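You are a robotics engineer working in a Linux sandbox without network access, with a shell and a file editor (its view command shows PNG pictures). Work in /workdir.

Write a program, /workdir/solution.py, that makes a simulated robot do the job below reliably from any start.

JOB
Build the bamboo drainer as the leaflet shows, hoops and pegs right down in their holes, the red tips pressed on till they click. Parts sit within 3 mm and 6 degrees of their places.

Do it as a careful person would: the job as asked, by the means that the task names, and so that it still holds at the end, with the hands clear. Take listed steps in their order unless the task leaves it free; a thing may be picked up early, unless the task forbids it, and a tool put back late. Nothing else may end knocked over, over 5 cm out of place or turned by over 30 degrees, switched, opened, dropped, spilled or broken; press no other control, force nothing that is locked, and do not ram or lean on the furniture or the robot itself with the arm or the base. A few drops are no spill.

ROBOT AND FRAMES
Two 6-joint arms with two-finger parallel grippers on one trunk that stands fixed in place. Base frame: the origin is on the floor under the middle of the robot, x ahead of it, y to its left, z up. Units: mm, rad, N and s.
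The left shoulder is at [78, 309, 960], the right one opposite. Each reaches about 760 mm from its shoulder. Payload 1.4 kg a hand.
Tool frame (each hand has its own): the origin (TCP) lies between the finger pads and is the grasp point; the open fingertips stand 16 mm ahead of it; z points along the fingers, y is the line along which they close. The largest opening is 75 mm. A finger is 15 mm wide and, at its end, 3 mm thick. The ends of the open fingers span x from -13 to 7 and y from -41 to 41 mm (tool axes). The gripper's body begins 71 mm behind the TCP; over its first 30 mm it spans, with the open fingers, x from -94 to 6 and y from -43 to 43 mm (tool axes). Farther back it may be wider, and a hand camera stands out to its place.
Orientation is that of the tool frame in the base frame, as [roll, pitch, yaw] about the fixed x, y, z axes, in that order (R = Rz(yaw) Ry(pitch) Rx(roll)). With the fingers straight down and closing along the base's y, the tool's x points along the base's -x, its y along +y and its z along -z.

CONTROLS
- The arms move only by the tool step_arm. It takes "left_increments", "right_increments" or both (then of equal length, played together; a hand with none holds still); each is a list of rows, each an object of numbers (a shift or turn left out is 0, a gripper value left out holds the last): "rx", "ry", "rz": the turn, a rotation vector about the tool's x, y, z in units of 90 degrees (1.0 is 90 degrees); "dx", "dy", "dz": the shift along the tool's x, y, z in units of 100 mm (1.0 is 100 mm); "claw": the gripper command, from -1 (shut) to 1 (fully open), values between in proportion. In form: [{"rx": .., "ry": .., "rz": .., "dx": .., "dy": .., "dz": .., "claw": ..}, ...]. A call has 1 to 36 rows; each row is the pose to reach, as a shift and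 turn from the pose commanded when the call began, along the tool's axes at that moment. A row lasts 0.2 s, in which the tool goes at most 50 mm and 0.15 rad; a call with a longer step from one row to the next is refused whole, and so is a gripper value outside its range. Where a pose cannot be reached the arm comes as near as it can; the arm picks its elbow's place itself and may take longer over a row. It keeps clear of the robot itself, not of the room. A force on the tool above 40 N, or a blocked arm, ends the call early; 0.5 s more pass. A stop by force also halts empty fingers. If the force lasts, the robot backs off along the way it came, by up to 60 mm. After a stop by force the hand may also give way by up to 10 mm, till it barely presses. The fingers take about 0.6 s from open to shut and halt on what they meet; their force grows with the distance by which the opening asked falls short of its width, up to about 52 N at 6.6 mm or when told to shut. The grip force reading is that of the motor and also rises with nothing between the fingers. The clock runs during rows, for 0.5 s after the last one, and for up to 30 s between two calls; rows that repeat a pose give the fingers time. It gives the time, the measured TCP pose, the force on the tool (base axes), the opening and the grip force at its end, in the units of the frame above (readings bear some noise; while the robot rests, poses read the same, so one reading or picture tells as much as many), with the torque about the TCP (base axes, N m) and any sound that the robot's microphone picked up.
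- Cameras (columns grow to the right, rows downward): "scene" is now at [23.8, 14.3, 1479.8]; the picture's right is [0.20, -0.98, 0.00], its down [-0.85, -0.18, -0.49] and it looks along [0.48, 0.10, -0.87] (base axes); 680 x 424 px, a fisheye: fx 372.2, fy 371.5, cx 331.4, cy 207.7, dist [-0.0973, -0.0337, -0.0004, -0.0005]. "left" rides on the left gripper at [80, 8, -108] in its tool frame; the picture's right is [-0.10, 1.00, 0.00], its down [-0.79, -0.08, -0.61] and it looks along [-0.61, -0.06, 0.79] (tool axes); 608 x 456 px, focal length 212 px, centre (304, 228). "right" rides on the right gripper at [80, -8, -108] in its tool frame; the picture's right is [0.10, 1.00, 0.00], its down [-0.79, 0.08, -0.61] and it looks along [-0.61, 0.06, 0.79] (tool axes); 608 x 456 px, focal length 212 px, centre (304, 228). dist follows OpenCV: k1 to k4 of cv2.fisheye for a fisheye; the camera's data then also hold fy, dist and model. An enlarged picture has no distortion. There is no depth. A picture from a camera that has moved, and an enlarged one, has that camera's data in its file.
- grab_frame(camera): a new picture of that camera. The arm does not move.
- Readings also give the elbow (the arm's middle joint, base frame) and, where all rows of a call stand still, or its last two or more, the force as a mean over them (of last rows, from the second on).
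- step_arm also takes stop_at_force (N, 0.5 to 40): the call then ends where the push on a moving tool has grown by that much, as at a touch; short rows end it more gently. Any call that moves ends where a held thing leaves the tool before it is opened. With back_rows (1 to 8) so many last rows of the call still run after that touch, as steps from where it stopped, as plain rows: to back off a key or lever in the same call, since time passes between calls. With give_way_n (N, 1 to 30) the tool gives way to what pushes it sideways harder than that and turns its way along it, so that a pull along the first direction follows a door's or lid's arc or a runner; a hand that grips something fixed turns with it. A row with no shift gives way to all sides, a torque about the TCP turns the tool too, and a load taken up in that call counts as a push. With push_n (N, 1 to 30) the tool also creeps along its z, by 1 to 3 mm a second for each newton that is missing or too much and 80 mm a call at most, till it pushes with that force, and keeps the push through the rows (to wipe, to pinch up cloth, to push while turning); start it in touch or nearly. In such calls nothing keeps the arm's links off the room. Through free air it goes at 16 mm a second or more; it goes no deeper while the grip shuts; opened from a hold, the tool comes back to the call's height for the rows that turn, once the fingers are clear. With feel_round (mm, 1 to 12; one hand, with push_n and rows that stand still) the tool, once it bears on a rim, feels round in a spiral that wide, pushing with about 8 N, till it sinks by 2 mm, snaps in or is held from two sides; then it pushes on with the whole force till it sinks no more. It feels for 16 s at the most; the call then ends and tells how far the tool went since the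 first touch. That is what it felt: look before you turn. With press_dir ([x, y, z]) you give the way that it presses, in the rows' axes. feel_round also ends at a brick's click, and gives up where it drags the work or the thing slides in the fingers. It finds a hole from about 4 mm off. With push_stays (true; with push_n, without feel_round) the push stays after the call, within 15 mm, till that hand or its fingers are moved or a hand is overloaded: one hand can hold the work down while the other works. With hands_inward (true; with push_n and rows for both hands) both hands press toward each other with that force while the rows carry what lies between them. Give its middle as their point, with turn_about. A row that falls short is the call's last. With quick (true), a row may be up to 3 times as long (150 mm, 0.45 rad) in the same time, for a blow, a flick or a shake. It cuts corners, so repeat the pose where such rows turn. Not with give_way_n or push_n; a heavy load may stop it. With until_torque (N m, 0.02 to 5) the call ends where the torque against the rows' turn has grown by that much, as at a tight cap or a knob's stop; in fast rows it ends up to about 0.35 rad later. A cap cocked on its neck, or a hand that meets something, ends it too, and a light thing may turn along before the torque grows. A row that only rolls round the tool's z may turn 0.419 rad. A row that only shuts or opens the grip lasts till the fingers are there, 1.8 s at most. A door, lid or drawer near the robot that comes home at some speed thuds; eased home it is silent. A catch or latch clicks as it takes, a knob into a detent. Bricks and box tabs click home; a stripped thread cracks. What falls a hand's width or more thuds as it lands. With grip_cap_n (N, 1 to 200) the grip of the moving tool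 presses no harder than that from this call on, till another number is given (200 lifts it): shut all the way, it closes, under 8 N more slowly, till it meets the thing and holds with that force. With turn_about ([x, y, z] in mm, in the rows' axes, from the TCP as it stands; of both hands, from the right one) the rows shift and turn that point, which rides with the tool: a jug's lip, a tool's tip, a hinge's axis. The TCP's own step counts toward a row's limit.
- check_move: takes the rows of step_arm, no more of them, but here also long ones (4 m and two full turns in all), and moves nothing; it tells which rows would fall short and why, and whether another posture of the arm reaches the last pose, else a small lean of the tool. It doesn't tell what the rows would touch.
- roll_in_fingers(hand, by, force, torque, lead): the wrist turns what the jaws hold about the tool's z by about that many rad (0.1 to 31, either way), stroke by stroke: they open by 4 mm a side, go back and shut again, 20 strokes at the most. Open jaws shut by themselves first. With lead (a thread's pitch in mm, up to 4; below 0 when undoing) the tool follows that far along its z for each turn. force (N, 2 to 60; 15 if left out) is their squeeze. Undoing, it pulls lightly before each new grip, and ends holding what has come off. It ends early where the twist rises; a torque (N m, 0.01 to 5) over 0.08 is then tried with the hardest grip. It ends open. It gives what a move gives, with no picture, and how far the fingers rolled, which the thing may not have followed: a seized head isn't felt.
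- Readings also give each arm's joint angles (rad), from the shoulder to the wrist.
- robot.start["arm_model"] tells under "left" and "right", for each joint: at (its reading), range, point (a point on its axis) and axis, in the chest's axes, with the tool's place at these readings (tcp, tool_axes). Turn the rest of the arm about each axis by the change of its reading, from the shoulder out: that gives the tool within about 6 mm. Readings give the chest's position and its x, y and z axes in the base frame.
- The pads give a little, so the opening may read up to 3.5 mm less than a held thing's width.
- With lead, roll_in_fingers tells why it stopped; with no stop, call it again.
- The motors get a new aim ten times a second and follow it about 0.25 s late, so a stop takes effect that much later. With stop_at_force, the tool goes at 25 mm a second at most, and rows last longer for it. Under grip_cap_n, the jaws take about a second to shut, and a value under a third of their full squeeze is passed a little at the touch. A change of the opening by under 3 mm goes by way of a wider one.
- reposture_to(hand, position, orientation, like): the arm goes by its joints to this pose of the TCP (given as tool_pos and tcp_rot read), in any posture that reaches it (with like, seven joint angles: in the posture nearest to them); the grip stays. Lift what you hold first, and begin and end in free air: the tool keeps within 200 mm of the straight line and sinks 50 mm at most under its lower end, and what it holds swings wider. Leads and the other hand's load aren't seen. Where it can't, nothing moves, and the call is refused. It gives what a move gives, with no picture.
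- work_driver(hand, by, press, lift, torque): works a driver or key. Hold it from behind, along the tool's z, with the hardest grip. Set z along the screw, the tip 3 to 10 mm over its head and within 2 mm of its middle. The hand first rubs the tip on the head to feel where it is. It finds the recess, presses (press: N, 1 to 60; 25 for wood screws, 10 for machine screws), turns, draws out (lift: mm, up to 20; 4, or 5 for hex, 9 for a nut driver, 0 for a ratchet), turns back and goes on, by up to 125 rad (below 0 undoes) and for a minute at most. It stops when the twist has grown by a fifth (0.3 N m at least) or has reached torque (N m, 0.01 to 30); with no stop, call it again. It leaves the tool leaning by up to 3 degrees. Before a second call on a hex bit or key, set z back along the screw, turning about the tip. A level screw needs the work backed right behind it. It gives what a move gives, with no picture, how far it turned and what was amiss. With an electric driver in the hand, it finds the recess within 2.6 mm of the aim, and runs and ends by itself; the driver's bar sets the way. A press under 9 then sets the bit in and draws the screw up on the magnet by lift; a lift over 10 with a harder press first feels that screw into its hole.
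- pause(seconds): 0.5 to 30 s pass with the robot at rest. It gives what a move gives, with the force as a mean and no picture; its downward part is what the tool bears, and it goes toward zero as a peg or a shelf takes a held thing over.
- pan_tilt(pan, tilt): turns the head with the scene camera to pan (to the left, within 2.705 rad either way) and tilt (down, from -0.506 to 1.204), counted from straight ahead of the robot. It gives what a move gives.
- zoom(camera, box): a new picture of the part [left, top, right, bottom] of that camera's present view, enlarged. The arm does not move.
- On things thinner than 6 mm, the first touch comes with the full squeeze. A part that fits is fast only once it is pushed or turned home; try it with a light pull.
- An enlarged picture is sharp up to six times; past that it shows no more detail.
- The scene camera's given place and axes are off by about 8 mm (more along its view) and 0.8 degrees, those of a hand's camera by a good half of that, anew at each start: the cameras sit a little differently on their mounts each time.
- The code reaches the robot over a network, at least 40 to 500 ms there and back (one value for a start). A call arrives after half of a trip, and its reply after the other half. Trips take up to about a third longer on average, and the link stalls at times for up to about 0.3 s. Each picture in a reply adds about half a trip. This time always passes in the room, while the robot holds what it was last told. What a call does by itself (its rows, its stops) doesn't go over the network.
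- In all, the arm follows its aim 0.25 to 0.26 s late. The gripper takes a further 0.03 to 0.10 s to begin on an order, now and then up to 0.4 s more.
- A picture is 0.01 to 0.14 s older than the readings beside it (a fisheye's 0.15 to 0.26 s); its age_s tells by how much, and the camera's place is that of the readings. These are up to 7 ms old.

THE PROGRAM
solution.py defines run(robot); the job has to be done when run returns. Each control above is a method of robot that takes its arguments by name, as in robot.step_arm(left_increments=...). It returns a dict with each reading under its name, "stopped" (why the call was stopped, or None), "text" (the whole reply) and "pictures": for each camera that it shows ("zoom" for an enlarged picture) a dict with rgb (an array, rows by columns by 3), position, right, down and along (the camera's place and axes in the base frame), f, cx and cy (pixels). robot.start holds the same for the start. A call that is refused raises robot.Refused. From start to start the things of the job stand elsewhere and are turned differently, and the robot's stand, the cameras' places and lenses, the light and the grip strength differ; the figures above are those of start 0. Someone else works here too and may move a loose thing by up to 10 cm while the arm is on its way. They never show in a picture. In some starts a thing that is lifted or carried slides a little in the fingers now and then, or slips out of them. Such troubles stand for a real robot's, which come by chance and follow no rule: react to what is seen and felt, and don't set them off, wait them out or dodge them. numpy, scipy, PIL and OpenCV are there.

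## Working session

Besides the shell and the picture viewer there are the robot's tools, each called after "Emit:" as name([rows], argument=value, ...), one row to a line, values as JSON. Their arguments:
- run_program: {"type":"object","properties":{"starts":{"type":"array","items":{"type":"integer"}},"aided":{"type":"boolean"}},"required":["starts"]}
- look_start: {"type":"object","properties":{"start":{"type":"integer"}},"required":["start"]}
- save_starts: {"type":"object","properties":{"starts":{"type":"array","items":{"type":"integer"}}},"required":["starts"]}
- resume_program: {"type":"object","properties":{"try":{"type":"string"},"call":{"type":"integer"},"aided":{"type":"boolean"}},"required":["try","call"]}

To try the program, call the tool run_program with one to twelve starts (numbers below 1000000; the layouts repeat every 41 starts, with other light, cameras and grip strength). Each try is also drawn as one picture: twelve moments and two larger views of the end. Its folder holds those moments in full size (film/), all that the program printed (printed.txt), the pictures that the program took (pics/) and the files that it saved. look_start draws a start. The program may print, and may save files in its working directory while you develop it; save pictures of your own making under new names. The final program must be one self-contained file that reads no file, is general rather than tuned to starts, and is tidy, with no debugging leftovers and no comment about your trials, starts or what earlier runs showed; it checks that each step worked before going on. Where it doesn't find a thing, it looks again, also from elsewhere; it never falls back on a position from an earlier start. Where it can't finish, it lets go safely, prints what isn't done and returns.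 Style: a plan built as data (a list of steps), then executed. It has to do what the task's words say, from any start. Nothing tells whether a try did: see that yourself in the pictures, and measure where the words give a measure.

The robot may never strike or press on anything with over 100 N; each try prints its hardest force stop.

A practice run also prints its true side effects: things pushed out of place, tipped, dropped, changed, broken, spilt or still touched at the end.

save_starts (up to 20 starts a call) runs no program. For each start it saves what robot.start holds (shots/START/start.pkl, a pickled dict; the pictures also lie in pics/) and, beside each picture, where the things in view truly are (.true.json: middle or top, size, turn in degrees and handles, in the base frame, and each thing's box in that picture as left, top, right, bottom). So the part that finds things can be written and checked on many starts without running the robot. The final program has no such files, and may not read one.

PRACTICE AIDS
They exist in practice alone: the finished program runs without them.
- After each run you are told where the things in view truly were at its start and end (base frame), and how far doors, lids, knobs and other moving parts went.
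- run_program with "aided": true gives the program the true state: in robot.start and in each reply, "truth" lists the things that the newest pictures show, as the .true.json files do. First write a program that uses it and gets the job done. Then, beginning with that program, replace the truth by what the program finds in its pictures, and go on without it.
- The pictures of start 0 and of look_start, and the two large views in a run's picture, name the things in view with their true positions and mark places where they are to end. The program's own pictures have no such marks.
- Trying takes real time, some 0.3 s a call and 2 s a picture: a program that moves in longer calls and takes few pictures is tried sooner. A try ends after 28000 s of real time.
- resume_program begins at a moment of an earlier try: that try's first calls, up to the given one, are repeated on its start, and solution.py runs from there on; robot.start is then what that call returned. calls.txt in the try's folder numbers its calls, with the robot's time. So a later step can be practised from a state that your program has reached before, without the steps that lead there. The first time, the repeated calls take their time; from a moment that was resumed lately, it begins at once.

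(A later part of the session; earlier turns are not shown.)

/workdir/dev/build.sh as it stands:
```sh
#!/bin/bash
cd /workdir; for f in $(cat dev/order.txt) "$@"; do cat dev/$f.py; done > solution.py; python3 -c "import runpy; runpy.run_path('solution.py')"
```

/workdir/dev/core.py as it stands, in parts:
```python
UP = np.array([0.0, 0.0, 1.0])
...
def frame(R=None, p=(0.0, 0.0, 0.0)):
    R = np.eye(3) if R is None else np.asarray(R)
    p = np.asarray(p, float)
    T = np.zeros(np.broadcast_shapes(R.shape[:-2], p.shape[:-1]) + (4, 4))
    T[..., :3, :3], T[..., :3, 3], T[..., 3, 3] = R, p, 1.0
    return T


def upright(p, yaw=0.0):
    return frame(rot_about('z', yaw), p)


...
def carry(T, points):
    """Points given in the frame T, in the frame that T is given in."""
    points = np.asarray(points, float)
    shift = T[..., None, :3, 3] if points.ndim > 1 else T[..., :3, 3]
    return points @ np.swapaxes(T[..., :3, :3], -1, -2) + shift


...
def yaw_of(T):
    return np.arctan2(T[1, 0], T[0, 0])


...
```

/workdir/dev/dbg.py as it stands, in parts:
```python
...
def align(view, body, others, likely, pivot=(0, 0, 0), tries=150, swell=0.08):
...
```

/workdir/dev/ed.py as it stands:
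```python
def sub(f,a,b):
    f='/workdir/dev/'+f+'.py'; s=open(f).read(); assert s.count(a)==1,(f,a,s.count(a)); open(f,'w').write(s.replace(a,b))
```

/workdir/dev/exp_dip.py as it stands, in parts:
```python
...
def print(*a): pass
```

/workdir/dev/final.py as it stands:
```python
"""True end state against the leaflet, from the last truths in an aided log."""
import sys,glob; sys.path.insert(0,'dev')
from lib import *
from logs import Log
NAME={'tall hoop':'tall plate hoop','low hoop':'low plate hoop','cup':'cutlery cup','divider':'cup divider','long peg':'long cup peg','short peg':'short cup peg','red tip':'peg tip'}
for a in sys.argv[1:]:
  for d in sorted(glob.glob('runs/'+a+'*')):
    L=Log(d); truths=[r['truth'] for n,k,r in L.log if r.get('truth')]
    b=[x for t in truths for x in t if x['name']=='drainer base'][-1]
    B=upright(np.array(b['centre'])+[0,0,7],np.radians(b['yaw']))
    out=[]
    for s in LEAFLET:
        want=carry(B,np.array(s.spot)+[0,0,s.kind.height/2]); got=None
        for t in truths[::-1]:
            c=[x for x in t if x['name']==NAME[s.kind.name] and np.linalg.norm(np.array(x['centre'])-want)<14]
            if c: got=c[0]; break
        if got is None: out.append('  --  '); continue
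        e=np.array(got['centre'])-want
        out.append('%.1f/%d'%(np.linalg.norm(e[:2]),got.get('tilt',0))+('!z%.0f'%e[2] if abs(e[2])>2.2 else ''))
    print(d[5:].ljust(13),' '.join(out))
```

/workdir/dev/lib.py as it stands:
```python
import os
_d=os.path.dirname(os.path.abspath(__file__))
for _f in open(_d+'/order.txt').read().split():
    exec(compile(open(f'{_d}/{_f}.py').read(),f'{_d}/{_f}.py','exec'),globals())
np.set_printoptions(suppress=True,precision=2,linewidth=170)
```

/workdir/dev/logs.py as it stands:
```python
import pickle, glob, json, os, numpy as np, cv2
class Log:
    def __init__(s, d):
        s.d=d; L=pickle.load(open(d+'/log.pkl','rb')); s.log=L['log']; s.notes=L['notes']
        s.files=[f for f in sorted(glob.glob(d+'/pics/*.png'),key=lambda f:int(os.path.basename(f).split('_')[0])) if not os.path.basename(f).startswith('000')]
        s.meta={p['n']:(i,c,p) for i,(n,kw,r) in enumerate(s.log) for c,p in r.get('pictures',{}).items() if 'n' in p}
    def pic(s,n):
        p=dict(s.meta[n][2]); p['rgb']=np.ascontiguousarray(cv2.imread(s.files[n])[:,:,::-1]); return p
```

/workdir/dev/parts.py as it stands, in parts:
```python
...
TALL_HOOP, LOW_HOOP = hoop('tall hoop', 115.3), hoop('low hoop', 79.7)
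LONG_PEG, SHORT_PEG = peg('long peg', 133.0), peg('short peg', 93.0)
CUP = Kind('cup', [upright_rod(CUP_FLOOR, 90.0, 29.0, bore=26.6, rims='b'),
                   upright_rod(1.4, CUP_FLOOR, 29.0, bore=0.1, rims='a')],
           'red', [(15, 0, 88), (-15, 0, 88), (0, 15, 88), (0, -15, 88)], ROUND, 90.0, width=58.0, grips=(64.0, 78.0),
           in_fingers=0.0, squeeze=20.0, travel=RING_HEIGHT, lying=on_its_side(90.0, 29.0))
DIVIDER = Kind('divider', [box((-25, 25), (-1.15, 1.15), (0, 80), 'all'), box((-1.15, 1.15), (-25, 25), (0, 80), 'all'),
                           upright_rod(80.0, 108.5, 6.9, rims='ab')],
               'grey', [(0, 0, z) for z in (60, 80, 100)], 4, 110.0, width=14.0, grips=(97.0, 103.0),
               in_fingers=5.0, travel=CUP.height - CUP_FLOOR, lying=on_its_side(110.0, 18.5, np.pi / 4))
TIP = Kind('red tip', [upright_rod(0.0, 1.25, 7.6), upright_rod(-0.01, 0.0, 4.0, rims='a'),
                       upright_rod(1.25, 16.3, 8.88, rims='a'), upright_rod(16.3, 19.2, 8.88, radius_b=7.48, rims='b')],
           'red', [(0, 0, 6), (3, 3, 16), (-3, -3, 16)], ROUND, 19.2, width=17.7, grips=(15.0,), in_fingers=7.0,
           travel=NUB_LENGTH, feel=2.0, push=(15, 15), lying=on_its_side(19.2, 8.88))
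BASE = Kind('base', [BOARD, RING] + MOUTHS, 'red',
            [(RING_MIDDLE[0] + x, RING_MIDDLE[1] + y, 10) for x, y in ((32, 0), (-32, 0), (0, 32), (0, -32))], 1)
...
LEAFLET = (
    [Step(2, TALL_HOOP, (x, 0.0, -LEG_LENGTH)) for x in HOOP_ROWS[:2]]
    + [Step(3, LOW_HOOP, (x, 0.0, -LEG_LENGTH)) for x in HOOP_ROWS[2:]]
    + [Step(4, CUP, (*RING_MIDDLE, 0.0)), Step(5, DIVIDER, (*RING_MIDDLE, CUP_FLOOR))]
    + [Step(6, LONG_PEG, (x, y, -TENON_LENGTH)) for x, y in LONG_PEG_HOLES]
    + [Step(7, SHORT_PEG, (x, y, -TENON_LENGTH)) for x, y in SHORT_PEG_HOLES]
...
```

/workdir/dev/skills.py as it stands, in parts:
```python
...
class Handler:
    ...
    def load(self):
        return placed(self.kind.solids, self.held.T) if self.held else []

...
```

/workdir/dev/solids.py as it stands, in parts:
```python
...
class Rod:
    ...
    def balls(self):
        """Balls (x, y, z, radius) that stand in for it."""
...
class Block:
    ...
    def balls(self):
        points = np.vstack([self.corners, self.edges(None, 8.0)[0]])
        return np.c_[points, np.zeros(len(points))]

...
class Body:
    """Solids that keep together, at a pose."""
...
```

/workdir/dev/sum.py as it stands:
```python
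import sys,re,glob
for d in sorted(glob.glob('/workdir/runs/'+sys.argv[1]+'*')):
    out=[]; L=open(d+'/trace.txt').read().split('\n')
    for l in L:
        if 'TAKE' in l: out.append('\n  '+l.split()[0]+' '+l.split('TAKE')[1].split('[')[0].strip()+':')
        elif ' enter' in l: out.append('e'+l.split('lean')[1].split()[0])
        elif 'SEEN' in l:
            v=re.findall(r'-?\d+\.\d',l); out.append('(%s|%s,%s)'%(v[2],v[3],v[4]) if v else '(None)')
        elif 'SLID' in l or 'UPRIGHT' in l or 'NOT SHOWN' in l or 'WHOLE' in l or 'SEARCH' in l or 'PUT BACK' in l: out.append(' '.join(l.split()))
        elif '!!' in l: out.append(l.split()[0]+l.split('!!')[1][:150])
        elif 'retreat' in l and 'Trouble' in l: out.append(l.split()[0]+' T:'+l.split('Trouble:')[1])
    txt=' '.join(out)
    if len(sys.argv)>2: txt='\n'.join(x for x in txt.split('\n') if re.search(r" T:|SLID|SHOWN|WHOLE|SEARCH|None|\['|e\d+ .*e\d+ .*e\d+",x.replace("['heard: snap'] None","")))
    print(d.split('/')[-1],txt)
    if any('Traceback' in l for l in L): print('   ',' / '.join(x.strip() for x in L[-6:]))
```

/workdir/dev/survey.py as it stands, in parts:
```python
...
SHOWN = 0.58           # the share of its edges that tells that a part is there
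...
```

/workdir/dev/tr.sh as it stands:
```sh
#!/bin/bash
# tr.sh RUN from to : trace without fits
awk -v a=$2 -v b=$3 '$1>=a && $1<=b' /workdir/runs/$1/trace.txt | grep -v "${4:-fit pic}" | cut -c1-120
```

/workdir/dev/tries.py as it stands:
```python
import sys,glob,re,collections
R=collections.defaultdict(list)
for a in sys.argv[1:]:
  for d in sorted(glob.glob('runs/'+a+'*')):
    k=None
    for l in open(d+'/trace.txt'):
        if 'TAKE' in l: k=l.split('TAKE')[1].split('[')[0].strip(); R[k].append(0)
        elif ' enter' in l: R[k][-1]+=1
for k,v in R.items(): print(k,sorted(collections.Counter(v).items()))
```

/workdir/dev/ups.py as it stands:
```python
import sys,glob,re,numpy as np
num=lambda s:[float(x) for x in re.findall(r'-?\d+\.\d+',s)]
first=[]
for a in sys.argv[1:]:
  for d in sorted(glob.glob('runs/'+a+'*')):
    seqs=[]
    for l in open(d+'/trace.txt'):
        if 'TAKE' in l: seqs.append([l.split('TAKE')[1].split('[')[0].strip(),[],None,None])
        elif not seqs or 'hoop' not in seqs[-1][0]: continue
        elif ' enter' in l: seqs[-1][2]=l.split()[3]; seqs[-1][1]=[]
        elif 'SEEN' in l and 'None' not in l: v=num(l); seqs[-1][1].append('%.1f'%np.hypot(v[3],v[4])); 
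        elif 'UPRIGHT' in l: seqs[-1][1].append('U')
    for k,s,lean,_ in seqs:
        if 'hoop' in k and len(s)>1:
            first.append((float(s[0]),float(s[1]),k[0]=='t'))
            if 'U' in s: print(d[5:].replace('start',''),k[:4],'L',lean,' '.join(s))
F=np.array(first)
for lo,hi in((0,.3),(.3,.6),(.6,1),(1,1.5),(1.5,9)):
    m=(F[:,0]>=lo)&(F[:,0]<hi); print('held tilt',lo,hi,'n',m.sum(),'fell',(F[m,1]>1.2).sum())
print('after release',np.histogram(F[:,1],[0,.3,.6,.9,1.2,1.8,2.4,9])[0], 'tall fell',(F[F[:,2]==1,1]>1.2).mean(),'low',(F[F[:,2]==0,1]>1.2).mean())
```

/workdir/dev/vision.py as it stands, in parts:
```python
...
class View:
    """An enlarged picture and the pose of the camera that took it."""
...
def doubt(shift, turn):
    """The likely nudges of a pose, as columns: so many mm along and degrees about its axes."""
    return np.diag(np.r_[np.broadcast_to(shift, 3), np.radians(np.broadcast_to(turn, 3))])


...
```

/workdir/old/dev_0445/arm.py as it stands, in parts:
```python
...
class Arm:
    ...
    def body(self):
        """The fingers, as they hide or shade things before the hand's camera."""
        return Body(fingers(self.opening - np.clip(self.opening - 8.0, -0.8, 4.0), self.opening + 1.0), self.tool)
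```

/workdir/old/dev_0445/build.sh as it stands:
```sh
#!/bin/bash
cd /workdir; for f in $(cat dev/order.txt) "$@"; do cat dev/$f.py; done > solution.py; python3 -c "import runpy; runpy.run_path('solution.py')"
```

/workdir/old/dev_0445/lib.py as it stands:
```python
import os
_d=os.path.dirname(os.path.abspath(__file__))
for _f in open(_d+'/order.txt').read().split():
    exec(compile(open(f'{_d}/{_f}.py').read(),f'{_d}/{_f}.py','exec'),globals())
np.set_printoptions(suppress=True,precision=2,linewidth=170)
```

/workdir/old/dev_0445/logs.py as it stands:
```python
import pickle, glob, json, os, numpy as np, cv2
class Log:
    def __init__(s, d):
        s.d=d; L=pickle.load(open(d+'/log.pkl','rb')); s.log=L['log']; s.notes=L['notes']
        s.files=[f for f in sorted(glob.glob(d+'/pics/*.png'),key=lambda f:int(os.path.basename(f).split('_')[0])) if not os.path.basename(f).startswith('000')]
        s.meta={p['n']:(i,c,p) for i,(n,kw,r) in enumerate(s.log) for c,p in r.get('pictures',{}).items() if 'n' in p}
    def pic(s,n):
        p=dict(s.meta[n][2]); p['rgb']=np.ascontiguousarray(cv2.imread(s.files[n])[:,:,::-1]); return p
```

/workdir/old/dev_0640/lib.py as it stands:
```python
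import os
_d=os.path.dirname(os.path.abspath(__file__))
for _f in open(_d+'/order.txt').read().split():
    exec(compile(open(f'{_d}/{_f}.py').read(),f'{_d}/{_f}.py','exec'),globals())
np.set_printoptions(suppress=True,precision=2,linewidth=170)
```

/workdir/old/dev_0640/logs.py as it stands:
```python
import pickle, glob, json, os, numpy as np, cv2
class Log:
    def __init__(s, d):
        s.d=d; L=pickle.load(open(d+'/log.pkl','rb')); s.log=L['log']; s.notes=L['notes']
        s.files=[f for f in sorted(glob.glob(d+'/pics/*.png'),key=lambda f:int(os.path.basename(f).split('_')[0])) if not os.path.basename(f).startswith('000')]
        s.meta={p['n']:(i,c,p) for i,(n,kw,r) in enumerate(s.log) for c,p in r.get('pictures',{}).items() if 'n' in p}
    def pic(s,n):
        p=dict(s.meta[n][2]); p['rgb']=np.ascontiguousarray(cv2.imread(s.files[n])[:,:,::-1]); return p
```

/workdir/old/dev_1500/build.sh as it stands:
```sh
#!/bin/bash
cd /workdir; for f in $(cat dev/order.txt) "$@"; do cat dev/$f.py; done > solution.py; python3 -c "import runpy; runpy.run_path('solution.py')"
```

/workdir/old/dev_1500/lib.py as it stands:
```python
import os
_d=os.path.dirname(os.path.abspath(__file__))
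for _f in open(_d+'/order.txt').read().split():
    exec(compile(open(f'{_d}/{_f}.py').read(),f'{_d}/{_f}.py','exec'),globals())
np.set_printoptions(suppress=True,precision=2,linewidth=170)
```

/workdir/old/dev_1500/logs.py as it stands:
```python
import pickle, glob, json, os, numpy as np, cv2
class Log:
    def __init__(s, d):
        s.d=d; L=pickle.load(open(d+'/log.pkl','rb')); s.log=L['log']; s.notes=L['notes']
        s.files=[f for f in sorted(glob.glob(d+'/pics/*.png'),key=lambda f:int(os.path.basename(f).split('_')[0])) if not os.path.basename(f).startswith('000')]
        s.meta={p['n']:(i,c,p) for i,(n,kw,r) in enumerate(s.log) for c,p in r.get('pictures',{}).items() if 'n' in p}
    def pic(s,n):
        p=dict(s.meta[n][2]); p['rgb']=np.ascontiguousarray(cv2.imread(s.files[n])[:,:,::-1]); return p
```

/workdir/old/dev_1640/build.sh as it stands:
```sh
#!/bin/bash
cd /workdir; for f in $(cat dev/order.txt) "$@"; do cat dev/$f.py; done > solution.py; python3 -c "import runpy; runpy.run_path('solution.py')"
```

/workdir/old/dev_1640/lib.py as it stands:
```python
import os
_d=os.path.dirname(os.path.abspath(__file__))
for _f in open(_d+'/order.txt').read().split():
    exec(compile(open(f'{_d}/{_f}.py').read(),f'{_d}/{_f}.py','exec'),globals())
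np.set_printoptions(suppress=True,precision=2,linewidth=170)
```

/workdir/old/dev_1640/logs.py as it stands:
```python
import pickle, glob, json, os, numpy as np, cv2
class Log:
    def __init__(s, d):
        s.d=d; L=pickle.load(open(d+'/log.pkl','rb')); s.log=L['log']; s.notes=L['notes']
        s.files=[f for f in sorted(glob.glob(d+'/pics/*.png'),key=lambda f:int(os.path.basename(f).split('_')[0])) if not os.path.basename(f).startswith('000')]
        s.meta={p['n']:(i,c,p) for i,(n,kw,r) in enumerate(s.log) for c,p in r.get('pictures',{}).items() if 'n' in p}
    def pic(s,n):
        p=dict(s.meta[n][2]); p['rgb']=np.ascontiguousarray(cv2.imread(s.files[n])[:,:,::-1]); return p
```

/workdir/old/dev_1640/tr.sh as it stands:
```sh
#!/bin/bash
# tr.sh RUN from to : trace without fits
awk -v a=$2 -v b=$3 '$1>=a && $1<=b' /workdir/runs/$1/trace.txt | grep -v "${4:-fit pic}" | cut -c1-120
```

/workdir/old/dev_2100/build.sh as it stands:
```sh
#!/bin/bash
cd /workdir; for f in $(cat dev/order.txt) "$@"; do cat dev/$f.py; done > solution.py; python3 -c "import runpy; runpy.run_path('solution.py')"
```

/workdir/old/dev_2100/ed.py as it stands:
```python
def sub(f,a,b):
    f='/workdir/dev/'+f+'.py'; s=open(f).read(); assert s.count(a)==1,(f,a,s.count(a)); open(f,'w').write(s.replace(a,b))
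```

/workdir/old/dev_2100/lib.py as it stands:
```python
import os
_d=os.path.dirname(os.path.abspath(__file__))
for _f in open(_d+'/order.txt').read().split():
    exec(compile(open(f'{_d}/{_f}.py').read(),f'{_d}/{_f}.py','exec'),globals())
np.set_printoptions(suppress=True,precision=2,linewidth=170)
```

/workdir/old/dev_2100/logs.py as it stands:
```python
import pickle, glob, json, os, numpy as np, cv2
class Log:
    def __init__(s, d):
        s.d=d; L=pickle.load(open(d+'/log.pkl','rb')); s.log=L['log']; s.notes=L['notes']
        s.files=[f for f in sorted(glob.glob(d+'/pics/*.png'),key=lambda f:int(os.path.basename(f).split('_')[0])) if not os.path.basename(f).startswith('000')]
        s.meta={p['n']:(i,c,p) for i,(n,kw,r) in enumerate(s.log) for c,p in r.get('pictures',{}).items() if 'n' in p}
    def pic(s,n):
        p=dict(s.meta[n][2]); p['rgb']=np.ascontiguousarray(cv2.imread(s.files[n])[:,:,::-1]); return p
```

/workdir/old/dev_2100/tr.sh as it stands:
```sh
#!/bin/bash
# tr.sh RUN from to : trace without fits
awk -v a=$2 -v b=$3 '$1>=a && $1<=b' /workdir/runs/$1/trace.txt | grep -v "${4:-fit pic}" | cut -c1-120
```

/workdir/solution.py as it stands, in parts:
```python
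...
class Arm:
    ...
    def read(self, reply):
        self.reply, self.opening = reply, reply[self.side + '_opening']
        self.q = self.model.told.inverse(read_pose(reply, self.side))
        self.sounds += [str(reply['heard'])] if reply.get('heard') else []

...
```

```bash
cd /workdir; bash dev/tr.sh 037_start225 379 390 XXX | cut -c1-140; python3 - <<'EOF'
import sys; sys.path.insert(0,'dev')
from logs import Log
L=Log('runs/037_start225')
for x in L.notes:
    if x[1]=='fit' and 380<=x[0]<=386: print(x[0],x[2],len(x[3]),'%.2f'%x[4],x[6][:3,3].round(0))
EOF
```

```text
379    fit pic 102 solids 7 sup 0.93 n 15 moved [0.1 -0.4 -0.1][-0.0 -0.1 -0.0]
379    fit pic 102 solids 13 sup 0.91 n 147 moved [-0.0 0.2 0.3][-0.1 0.1 -0.3]
379  SEEN low hoop [-0.0 0.2 0.3][-0.1 0.1 -0.3]
384  NOT SHOWN low hoop [575 19 735]
384  NOT SHOWN low hoop [575 19 735]
385  SEARCH low hoop 130.0 Bench [552 18 805][-1.0 -0.0 -0.2]
385 TAKE low hoop [552 18 805] lean 66 right TUMBLED [-1.0 -0.0 -0.2]
388    fit pic 107 solids 13 sup 0.55 n 191 moved [8.1 2.7 -1.3][-4.0 2.6 0.5]
390    fit pic 108 solids 13 sup 0.35 n 228 moved [1.8 -0.3 -0.8][-0.2 0.6 -0.0]
390  retreat Trouble: the hand does not see the low hoop where it was
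381 103 864 0.79 [578. -55. 753.]
382 104 446 0.92 [ 531. -352.  748.]
383 105 149 0.91 [613. 303. 747.]
383 105 160 0.83 [604. 227. 747.]
383 104 27 0.98 [ 524. -383.  748.]
383 104 26 0.98 [ 450. -416.  748.]
383 104 27 0.94 [ 504. -293.  748.]
383 104 27 0.94 [ 470. -325.  748.]
383 103 109 0.80 [574.  51. 735.]
383 103 116 0.77 [573.  83. 735.]
383 103 83 0.71 [576. -13. 735.]
383 103 82 0.56 [575.  19. 735.]
383 103 82 0.56 [575.  19. 735.]
384 103 139 0.51 [509.  16. 799.]
384 103 115 0.53 [583.  20. 835.]
384 103 121 0.60 [530.  17. 780.]
384 103 122 0.35 [526.  17. 792.]
384 103 121 0.71 [594.  20. 816.]
384 103 138 0.54 [517.  17. 801.]
384 103 121 0.72 [585.  19. 821.]
384 103 94 0.58 [525.  16. 780.]
```

```bash
cd /workdir; cat > dev/crop1.py <<'EOF'
import sys; sys.path.insert(0,'dev')
from logs import Log; import cv2, numpy as np
L=Log('runs/037_start225'); im=L.pic(103)['rgb']
fits=[x for x in L.notes if x[1]=='fit' and x[2]==103 and x[0]==383]
P=np.vstack([x[3] for x in fits]); lo=np.maximum(P.min(0)-25,0).astype(int); hi=(P.max(0)+25).astype(int)
c=cv2.resize(im[lo[1]:hi[1],lo[0]:hi[0]],None,fx=2.5,fy=2.5,interpolation=cv2.INTER_CUBIC); o=c.copy()
for x in fits[3:4]:
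    for p in x[3]: cv2.circle(o,(int((p[0]-lo[0])*2.5),int((p[1]-lo[1])*2.5)),1,(0,255,0),-1)
cv2.imwrite('/tmp/o.png',np.hstack([c,o])[:,:,::-1]); print(c.shape)
EOF
python3 dev/crop1.py
```

```text
(685, 605, 3)
```

View /tmp/o.png

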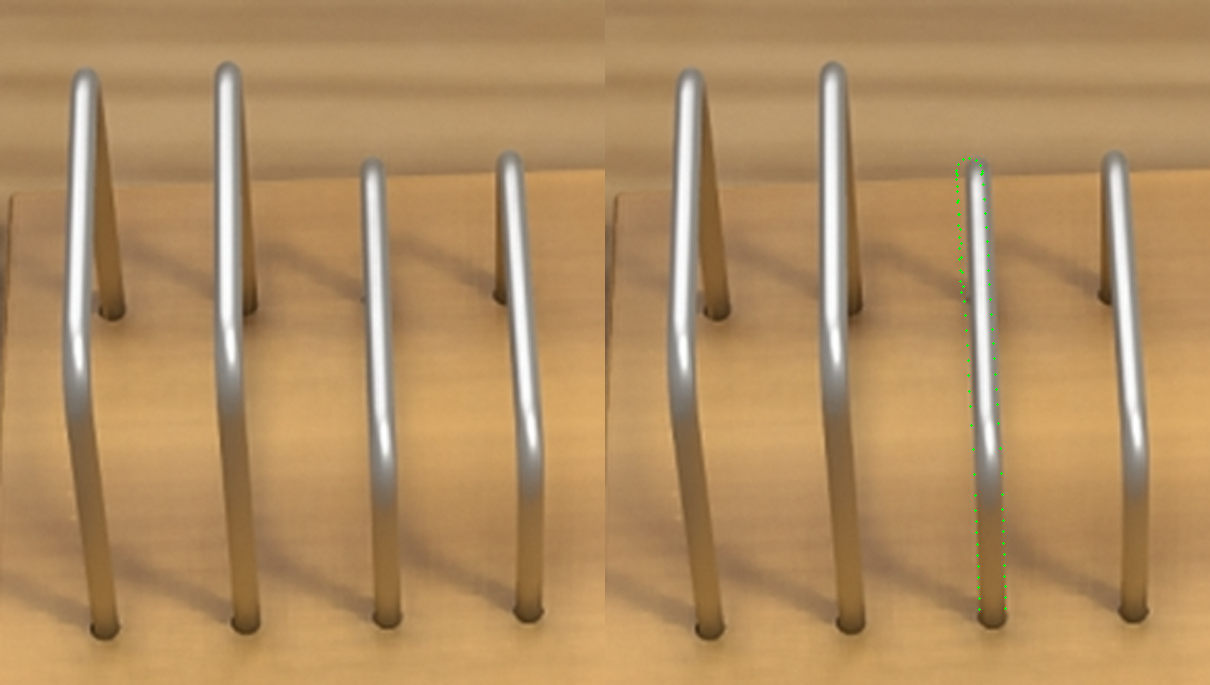

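```bash
cd /workdir; cat > dev/shown.py <<'EOF'
# scene-camera support of seats, present and absent
import sys,glob,pickle; sys.path.insert(0,'dev')
from lib import *; from logs import Log
out=[]
for d in sorted(sum([glob.glob('runs/%s_*'%a) for a in sys.argv[2:]],[])):
    L=Log(d); fits=[x for x in L.notes if x[1]=='fit' and x[2] is not None and L.log[L.meta[x[2]][0]][1].get('camera')=='scene']
    bases=[x for x in fits if len(x[3])>350 and abs(x[6][2,3]-fits[0][6][2,3])<2 and np.linalg.norm(x[6][:3,3]-fits[0][6][:3,3])<40]
    for b in bases:
        B=upright(b[5][:3,3],yaw_of(b[5])); later=[x for x in fits if b[0]<=x[0]<=b[0]+6 and x is not b]
        here={}
        for i,s in enumerate(LEAFLET):
            m=[x for x in later if np.linalg.norm(x[6][:3,3]-carry(B,s.spot))<3.0]
            if m: here[i]=m[0]
        view=View(L.pic(b[2]),b[7]); 
        bodies={i:Body(LEAFLET[i].kind.solids,x[6]) for i,x in here.items()}
        nxt=min([s.number for i,s in enumerate(LEAFLET) if i not in here],default=99)
        for i,s in enumerate(LEAFLET):
            if i in here: out.append((d,b[0],s.kind.name,1,here[i][4],len(here[i][3]),here[i][2],here[i][6],here[i][7],B,[(j,x[6]) for j,x in here.items() if j!=i]))
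            elif s.number<=nxt+(nxt in(2,6)):
                T=B@frame(None,s.spot); others=[Body(BASE.solids,B)]+list(bodies.values())
                f=align(view,Body(s.kind.solids,T),others,doubt(1.0,1.5),s.kind.height/2*UP,tries=30)
                out.append((d,b[0],s.kind.name,0,f.support,f.count,b[2],T,b[7],B,[(j,x[6]) for j,x in here.items()]))
pickle.dump(out,open(sys.argv[1],'wb'))
EOF
(python3 dev/shown.py /tmp/s1.pkl 037 031 &  python3 dev/shown.py /tmp/s2.pkl 033 035; wait)
python3 - <<'EOF'
import pickle,numpy as np
o=pickle.load(open('/tmp/s1.pkl','rb'))+pickle.load(open('/tmp/s2.pkl','rb'))
for k in sorted({x[2] for x in o}):
    for p in (1,0):
        s=np.array([x[4] for x in o if x[2]==k and x[3]==p]); print('%-10s'%k,p,len(s),np.percentile(s,[0,1,5,50,95,99,100]).round(2), 'count min',min(x[5] for x in o if x[2]==k and x[3]==p))
EOF
```

```text
cup        1 356 [0.88 0.88 0.9  0.94 0.97 0.97 0.98] count min 109
cup        0 36 [0.22 0.22 0.22 0.28 0.39 0.41 0.41] count min 65
divider    1 321 [0.77 0.79 0.87 0.91 0.94 0.95 0.95] count min 60
divider    0 35 [0.19 0.19 0.2  0.28 0.33 0.34 0.35] count min 57
long peg   1 537 [0.83 0.88 0.92 0.95 0.98 0.99 0.99] count min 32
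long peg   0 105 [0.08 0.09 0.1  0.14 0.27 0.35 0.36] count min 76
low hoop   1 827 [0.56 0.7  0.72 0.87 0.95 0.95 0.96] count min 60
low hoop   0 825 [0.07 0.08 0.09 0.15 0.93 0.94 0.95] count min 75
red tip    1 355 [0.85 0.92 0.93 0.96 0.99 0.99 0.99] count min 27
red tip    0 369 [0.16 0.19 0.21 0.31 0.43 0.46 0.51] count min 27
short peg  1 397 [0.86 0.87 0.88 0.92 0.99 0.99 0.99] count min 29
short peg  0 245 [0.08 0.08 0.09 0.14 0.3  0.34 0.38] count min 60
tall hoop  1 980 [0.66 0.74 0.78 0.88 0.95 0.96 0.97] count min 97
tall hoop  0 672 [0.06 0.06 0.08 0.23 0.94 0.96 0.98] count min 47
```

```bash
cd /workdir; python3 - <<'EOF'
import pickle,numpy as np,collections
o=pickle.load(open('/tmp/s1.pkl','rb'))+pickle.load(open('/tmp/s2.pkl','rb'))
c=collections.defaultdict(list)
for x in o:
    if x[3]==0 and x[4]>0.42 and 'hoop' in x[2]: c[x[0]].append((x[1],x[2][0],round(x[4],2),len(x[10])))
for k in list(c)[:14]: print(k[5:],len(c[k]),c[k][:5])
print(len(c))
print([ (x[0][5:],x[1],x[2],round(x[4],2)) for x in o if x[3]==1 and x[4]<0.70])
EOF
```

```text
031_start100 50 [(171, 't', np.float64(0.95), 0), (213, 't', np.float64(0.95), 0), (213, 't', np.float64(0.91), 0), (273, 't', np.float64(0.95), 0), (273, 't', np.float64(0.9), 0)]
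031_start101 46 [(142, 't', np.float64(0.8), 0), (188, 't', np.float64(0.83), 0), (188, 't', np.float64(0.78), 0), (248, 't', np.float64(0.81), 0), (248, 't', np.float64(0.81), 0)]
031_start82 46 [(132, 't', np.float64(0.82), 0), (202, 't', np.float64(0.82), 0), (202, 't', np.float64(0.85), 0), (257, 't', np.float64(0.82), 0), (257, 't', np.float64(0.86), 0)]
031_start85 50 [(133, 't', np.float64(0.94), 0), (177, 't', np.float64(0.9), 0), (177, 't', np.float64(0.94), 0), (231, 't', np.float64(0.9), 0), (231, 't', np.float64(0.94), 0)]
031_start86 46 [(147, 't', np.float64(0.98), 0), (217, 't', np.float64(0.8), 0), (217, 't', np.float64(0.91), 0), (262, 't', np.float64(0.8), 0), (262, 't', np.float64(0.85), 0)]
031_start87 50 [(140, 't', np.float64(0.94), 0), (214, 't', np.float64(0.94), 0), (214, 't', np.float64(0.93), 0), (258, 't', np.float64(0.93), 0), (258, 't', np.float64(0.93), 0)]
031_start89 46 [(128, 't', np.float64(0.85), 0), (192, 't', np.float64(0.86), 0), (192, 't', np.float64(0.84), 0), (239, 't', np.float64(0.86), 0), (239, 't', np.float64(0.86), 0)]
031_start91 46 [(152, 't', np.float64(0.92), 0), (212, 't', np.float64(0.9), 0), (212, 't', np.float64(0.86), 0), (254, 't', np.float64(0.9), 0), (254, 't', np.float64(0.86), 0)]
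031_start94 51 [(314, 't', np.float64(0.79), 0), (373, 't', np.float64(0.84), 0), (444, 't', np.float64(0.79), 0), (444, 't', np.float64(0.86), 0), (523, 't', np.float64(0.79), 0)]
031_start96 46 [(162, 't', np.float64(0.86), 0), (235, 't', np.float64(0.86), 0), (235, 't', np.float64(0.87), 0), (279, 't', np.float64(0.86), 0), (279, 't', np.float64(0.88), 0)]
031_start98 46 [(131, 't', np.float64(0.88), 0), (176, 't', np.float64(0.88), 0), (176, 't', np.float64(0.86), 0), (216, 't', np.float64(0.88), 0), (216, 't', np.float64(0.87), 0)]
031_start99 46 [(143, 't', np.float64(0.81), 0), (225, 't', np.float64(0.84), 0), (225, 't', np.float64(0.8), 0), (267, 't', np.float64(0.83), 0), (267, 't', np.float64(0.81), 0)]
037_start151 1 [(182, 't', np.float64(0.53), 1)]
037_start225 7 [(403, 'l', np.float64(0.56), 3), (426, 'l', np.float64(0.56), 3), (444, 'l', np.float64(0.57), 3), (461, 'l', np.float64(0.56), 3), (465, 'l', np.float64(0.56), 3)]
17
[('037_start222', 436, 'tall hoop', np.float64(0.66)), ('037_start222', 613, 'tall hoop', np.float64(0.66)), ('037_start222', 654, 'tall hoop', np.float64(0.67)), ('037_start222', 692, 'tall hoop', np.float64(0.67)), ('037_start222', 733, 'tall hoop', np.float64(0.68)), ('037_start222', 769, 'tall hoop', np.float64(0.68)), ('037_start225', 381, 'low hoop', np.float64(0.56)), ('033_start20', 638, 'low hoop', np.float64(0.62)), ('033_start26', 372, 'low hoop', np.float64(0.7)), ('033_start26', 421, 'low hoop', np.float64(0.7)), ('033_start26', 503, 'low hoop', np.float64(0.69)), ('035_start219', 412, 'low hoop', np.float64(0.68))]
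```

```bash
cd /workdir; cat > dev/shown2.py <<'EOF'
import sys,pickle; sys.path.insert(0,'dev')
from lib import *; from logs import Log
KINDS={k.name:k for k in (TALL_HOOP,LOW_HOOP,LONG_PEG,SHORT_PEG,CUP,DIVIDER,TIP)}
o=[x for x in pickle.load(open('/tmp/s1.pkl','rb'))+pickle.load(open('/tmp/s2.pkl','rb')) if '031' not in x[0] and not ('037_start225' in x[0] and x[1]>390)]
for k in ('low hoop','tall hoop'):
    s=np.array([x[4] for x in o if x[2]==k and x[3]==0]); print('%-10s absent'%k,len(s),np.percentile(s,[0,5,50,95,99,100]).round(2))
sel=sorted([x for x in o if 'hoop' in x[2] and x[3]==1],key=lambda x:x[4])[:14]+sorted([x for x in o if 'hoop' in x[2] and x[3]==0],key=lambda x:-x[4])[:8]
Ls={}
for x in sel:
    L=Ls.setdefault(x[0],Log(x[0])); view=View(L.pic(x[6]),x[8]); kind=KINDS[x[2]]
    others=[Body(BASE.solids,x[9])]+[Body(LEAFLET[j].kind.solids,T) for j,T in x[10]]
    r=[align(view,Body(kind.solids,x[7]),others,d,kind.height/2*UP,tries=t,swell=s).support for d,t,s in ((doubt(1,1.5),30,.08),(doubt(1,1.5),100,.08),(doubt(1,1.5),30,.2),(doubt(1,1.5),100,.2))]
    print(x[0][5:],x[1],x[2],x[3],np.round(r,2))
EOF
python3 dev/shown2.py
```

```text
low hoop   absent 400 [0.07 0.08 0.13 0.18 0.22 0.32]
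tall hoop  absent 254 [0.06 0.07 0.13 0.24 0.55 0.59]
037_start225 381 low hoop 1 [0.56 0.56 0.67 0.68]
033_start20 638 low hoop 1 [0.62 0.62 0.8  0.8 ]
037_start222 613 tall hoop 1 [0.66 0.69 0.76 0.71]
037_start222 436 tall hoop 1 [0.66 0.75 0.73 0.74]
037_start222 654 tall hoop 1 [0.67 0.74 0.72 0.71]
037_start222 692 tall hoop 1 [0.67 0.74 0.72 0.71]
035_start219 412 low hoop 1 [0.68 0.71 0.73 0.73]
037_start222 733 tall hoop 1 [0.68 0.66 0.71 0.75]
037_start222 769 tall hoop 1 [0.68 0.67 0.71 0.72]
033_start26 503 low hoop 1 [0.69 0.7  0.71 0.72]
033_start26 421 low hoop 1 [0.7  0.68 0.7  0.7 ]
033_start26 372 low hoop 1 [0.7 0.7 0.7 0.7]
033_start20 815 low hoop 1 [0.7  0.81 0.79 0.79]
033_start26 598 low hoop 1 [0.7  0.71 0.72 0.7 ]
035_start69 155 tall hoop 0 [0.59 0.59 0.63 0.63]
033_start28 170 tall hoop 0 [0.58 0.58 0.58 0.58]
037_start69 166 tall hoop 0 [0.58 0.58 0.62 0.62]
037_start151 182 tall hoop 0 [0.53 0.55 0.6  0.6 ]
037_start69 266 low hoop 0 [0.32 0.32 0.32 0.32]
035_start69 336 low hoop 0 [0.31 0.31 0.31 0.31]
033_start22 50 tall hoop 0 [0.29 0.29 0.29 0.29]
033_start22 8 tall hoop 0 [0.28 0.28 0.29 0.29]
```

```bash
cd /workdir; cat > dev/shown3.py <<'EOF'
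import sys,pickle,glob; sys.path.insert(0,'dev')
from lib import *; from logs import Log
KINDS={k.name:k for k in (TALL_HOOP,LOW_HOOP,LONG_PEG,SHORT_PEG,CUP,DIVIDER,TIP)}
o=[x for x in pickle.load(open('/tmp/s1.pkl','rb'))+pickle.load(open('/tmp/s2.pkl','rb')) if '031' not in x[0] and not ('037_start225' in x[0] and x[1]>390)]
Ls={}
for k in KINDS:
  for p in (1,0):
    sel=sorted([x for x in o if x[2]==k and x[3]==p],key=lambda x:x[4]*(2*p-1))[:16]; r=[]
    for x in sel:
        if x[0] not in Ls: Ls[x[0]]=Log(x[0])
        L=Ls[x[0]]; view=View(L.pic(x[6]),x[8]); kind=KINDS[x[2]]
        others=[Body(BASE.solids,x[9])]+[Body(LEAFLET[j].kind.solids,T) for j,T in x[10]]
        r.append(align(view,Body(kind.solids,x[7]),others,doubt(1,1.5),kind.height/2*UP,tries=30,swell=.2).support)
    print(k,p,np.round(sorted(r,key=lambda v:v*(2*p-1))[:5],2))
rows=[]
for d in sorted(glob.glob('runs/03[357]_*')):
    L=Ls.get(d) or Log(d); fits=[x for x in L.notes if x[1]=='fit' and x[2] is not None and L.log[L.meta[x[2]][0]][1].get('camera')=='scene']
    b=[x[4] for x in fits if len(x[3])>350 and np.linalg.norm(x[6][:3,3]-fits[0][6][:3,3])<15]
    pk=[x[4] for x in fits if len(x[3])>200 and np.linalg.norm(x[6][:3,3]-fits[0][6][:3,3])>150 and x[0]>75 and x[6][2,2]>.9999 and abs(x[6][2,3]-fits[0][6][2,3]+5)<2]
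    rows.append((min(b),min(pk)))
rows=np.array(rows); print('base',np.sort(rows[:,0])[:8].round(2),'packing',np.sort(rows[:,1])[:8].round(2))
EOF
python3 dev/shown3.py
```

```text
tall hoop 1 [0.68 0.7  0.71 0.71 0.72]
tall hoop 0 [0.63 0.62 0.6  0.58 0.29]
low hoop 1 [0.67 0.69 0.69 0.7  0.7 ]
low hoop 0 [0.32 0.31 0.29 0.25 0.24]
long peg 1 [0.84 0.84 0.85 0.88 0.88]
long peg 0 [0.41 0.4  0.39 0.38 0.29]
short peg 1 [0.86 0.87 0.87 0.87 0.87]
short peg 0 [0.38 0.38 0.37 0.36 0.35]
cup 1 [0.88 0.88 0.88 0.89 0.89]
cup 0 [0.41 0.4  0.4  0.4  0.37]
divider 1 [0.77 0.79 0.79 0.79 0.79]
divider 0 [0.36 0.32 0.31 0.31 0.31]
red tip 1 [0.86 0.86 0.89 0.92 0.92]
red tip 0 [0.52 0.46 0.46 0.46 0.46]
base [0.69 0.71 0.71 0.75 0.75 0.76 0.76 0.76] packing [0.78 0.78 0.78 0.8  0.82 0.82 0.82 0.82]
```

```bash
cd /workdir/dev; PYTHONPATH=. python3 - <<'EOF'
from ed import sub
sub('survey', """SHOWN = 0.58           # the share of its edges that tells that a part is there
""", """SHOWN = 0.62           # the share of its edges that tells that a part is there
STILL_SHOWN = 0.45     # the same for a fitted hoop, whose legs mirror the wood and may hide each other
""")
sub('survey', """        body = Body(part.kind.solids, T)
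        return align(self.view(body.balls()[:, :3], 15.0), body, self.bodies([part]), doubt(1.0, 1.5),
                     part.kind.height / 2 * UP, tries=30).support > SHOWN
""", """        body = Body(part.kind.solids, T)
        fit = align(self.view(body.balls()[:, :3], 15.0), body, self.bodies([part]), doubt(1.0, 1.5),
                    part.kind.height / 2 * UP, tries=30, swell=0.2)
        return fit.support > (STILL_SHOWN if part.is_fitted and len(part.kind.feet) > 1 else SHOWN)
""")
EOF
cd ..; python3 dev/sum.py 037 x | cut -c1-200 | head -30; python3 dev/final.py 037 | cut -c1-200 | head -20; python3 dev/tries.py 037 | cut -c1-200| head -20; python3 dev/ups.py 037 | cut -c1-200| tail -8
```

```text
037_start151 
037_start176 
037_start206   540 short peg: 556 SLID [0.2 -2.7 0.4][0.7 0.2 0.0] sup 0.82 e11 (-0.0|-0.8,-0.1) (6.0|-0.8,-0.3) (-0.1|-0.4,-0.1) 
037_start208   142 tall hoop: e16 163 SLID [-2.7 0.9 0.2][2.1 -3.7 0.3] sup 0.92 (1.8|-0.9,0.3) (-2.6|-1.2,0.8) 188 UPRIGHT (-0.7|-1.4,0.4) 198 UPRIGHT (-2.7|-1.1,0.7) 209 UPRIGHT (-2.6|-1.1,0.7) 218 
  464 long peg: 475 SLID [0.6 -2.8 -0.4][0.2 0.3 0.0] sup 0.93 e10 (-0.8|0.3,-0.1) (0.1|-0.2,0.1) 
037_start210   534 red tip: e36 567 ['stopped in row 3 (right hand): the arm was blocked; the commanded pose is now the measured one'] stopped in row 3 (right hand): the arm was blocked 567 T: stopped
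037_start212   444 long peg: 460 SLID [0.5 -2.5 -0.8][0.5 0.3 0.0] sup 0.87 e11 (-1.2|-0.2,0.2) (-0.1|-0.2,0.2) 
037_start214 
037_start219   481 short peg: e46 e46 e46 e50 e50 (0.7|0.2,0.1) (-0.0|0.8,-0.3) 
  646 red tip: e52 676 ['heard: snap', 'stopped in row 4 (right hand): the arm was blocked; the commanded pose is now the measured one'] stopped in row 4 (right hand): the  676 T: stopped in row 4 (ri
  685 red tip: e39 727 ['stopped in row 4 (right hand): the arm was blocked; the commanded pose is now the measured one'] stopped in row 4 (right hand): the arm was blocked 727 T: stopped in row 4 (ri
037_start222   392 divider: e59 (None) (-0.2|0.4,-0.5) 
037_start225   137 tall hoop: e30 e28 e29 (-0.2|0.3,0.2) (-0.4|0.3,-0.1) 
  218 low hoop: e34 e33 e32 (0.4|-0.2,0.1) (0.3|0.1,0.2) 
  299 low hoop: e43 e42 e42 (0.1|-0.6,0.4) (0.3|-0.1,0.1) 384 NOT SHOWN low hoop [575 19 735] 384 NOT SHOWN low hoop [575 19 735] 385 SEARCH low hoop 130.0 Bench [552 18 805][-1.0 -0.0 -0.2] 
  385 low hoop: 390 T: the hand does not see the low hoop where it was 399 SEARCH low hoop 130.0 Arm [424 60 778][-0.4 -0.9 0.0] 407 SEARCH low hoop 130.0 Bench [549 18 805][-1.0 -0.0 -0.3] 
  407 low hoop: 411 WHOLE True 413 T: the hand does not see the low hoop where it was 422 SEARCH low hoop 130.0 Arm [407 50 775][-0.4 -0.9 -0.0] 430 SEARCH low hoop 130.0 Bench [535 17 812][0.9 0.0 0.
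  430 low hoop: 433 WHOLE False 433 T: the hand does not see the low hoop where it was 442 SEARCH low hoop 130.0 Arm False 
  447 low hoop: 450 WHOLE False 450 T: the hand does not see the low hoop where it was 459 SEARCH low hoop 130.0 Arm [604 61 771][1.0 0.1 0.2] 465 SEARCH low hoop 130.0 Bench [548 18 813][-0.5 -0.0 -0
037_start229 
037_start69 
037_start151  0.2/0 1.6/3 1.4/3 0.8/0 1.2/0 0.9/0 1.0/0 0.5/0 0.2/0 1.1/0 1.0/0 0.5/0 0.2/1 1.1/1
037_start176  1.5/0 0.4/0 0.5/0 0.5/0 1.6/0 1.6/0 0.5/0 0.5/0 1.0/0 1.3/0 0.5/0 0.5/0 1.0/0 1.3/0
037_start206  0.6/0 0.1/0 0.6/0 0.4/0 1.7/0 2.1/0 1.2/0 0.7/0 0.7/0 0.8/0 1.2/0 0.7/1 0.7/0 0.8/1
037_start208  0.9/0 0.2/0 0.5/0 0.1/0 1.4/0 1.4/0 1.0/0 0.6/0 0.6/0 0.9/0 1.0/0 0.6/0 0.6/0 0.9/0
037_start210  0.2/0 0.6/0 0.3/0 0.5/0 1.8/0 2.8/0 1.2/0 1.2/0 1.3/0 1.0/0 1.2/0 1.2/0 1.3/0 1.0/0
037_start212  1.6/0 0.6/0 0.1/0 0.2/0 1.4/0 0.6/0 0.4/0 0.7/0 0.1/0 0.5/0 0.4/0 0.7/1 0.1/0 0.5/1
037_start214  1.2/0 0.6/0 0.4/0 0.2/0 1.1/0 2.4/0 0.2/0 1.2/0 0.8/0 0.8/0 0.2/0 1.2/0 1.2/1 0.8/0
037_start219  0.2/0 1.4/0 0.6/0 0.8/0 1.0/0 1.3/0 0.8/0 0.6/0 0.6/0 1.3/0 0.8/1 0.6/0 0.6/0 1.3/1
037_start222  1.9/1 0.9/0 0.3/0 0.7/0 1.1/0 1.1/0 0.6/0 1.0/0 0.2/0 0.2/0 0.6/0 1.0/0 0.2/1 0.2/0
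037_start225  1.6/0 1.2/0 0.7/0 0.3/0   --     --     --     --     --     --     --     --     --     --  
037_start229  0.4/0 1.2/0 0.9/0 0.9/0 0.5/0 1.8/0 0.6/0 1.2/0 0.2/0 0.2/0 0.6/0 1.2/0 0.2/0 0.2/0
037_start69   1.1/0 0.4/0 0.6/0 0.8/0 1.2/0 0.9/0 0.2/0 0.5/0 0.2/0 1.1/0 0.2/1 0.5/1 0.2/2 1.1/0
tall hoop [(1, 20), (2, 3), (3, 1)]
low hoop [(0, 4), (1, 20), (2, 2), (3, 2)]
cup [(1, 10), (2, 1)]
divider [(1, 11)]
long peg [(1, 20), (2, 2)]
short peg [(1, 21), (5, 1)]
red tip [(1, 41), (2, 2), (3, 1)]
037_69 tall L 45 1.0 1.3 U 1.6 U 2.7 U 2.2 U 0.1
037_69 low  L 25 1.3 2.8 U 2.5 U 2.7 U 0.3
held tilt 0 0.3 n 10 fell 1
held tilt 0.3 0.6 n 13 fell 5
held tilt 0.6 1 n 15 fell 3
held tilt 1 1.5 n 8 fell 5
held tilt 1.5 9 n 2 fell 1
after release [25  7  1  0  4  7  4] tall fell 0.4583333333333333 low 0.16666666666666666
```

```bash
cd /workdir; bash dev/build.sh; awk 'length>120' solution.py; bash dev/build.sh rec dbg; python3 -c "import ast;ast.parse(open('solution.py').read())"
```

```text
(no output)
```

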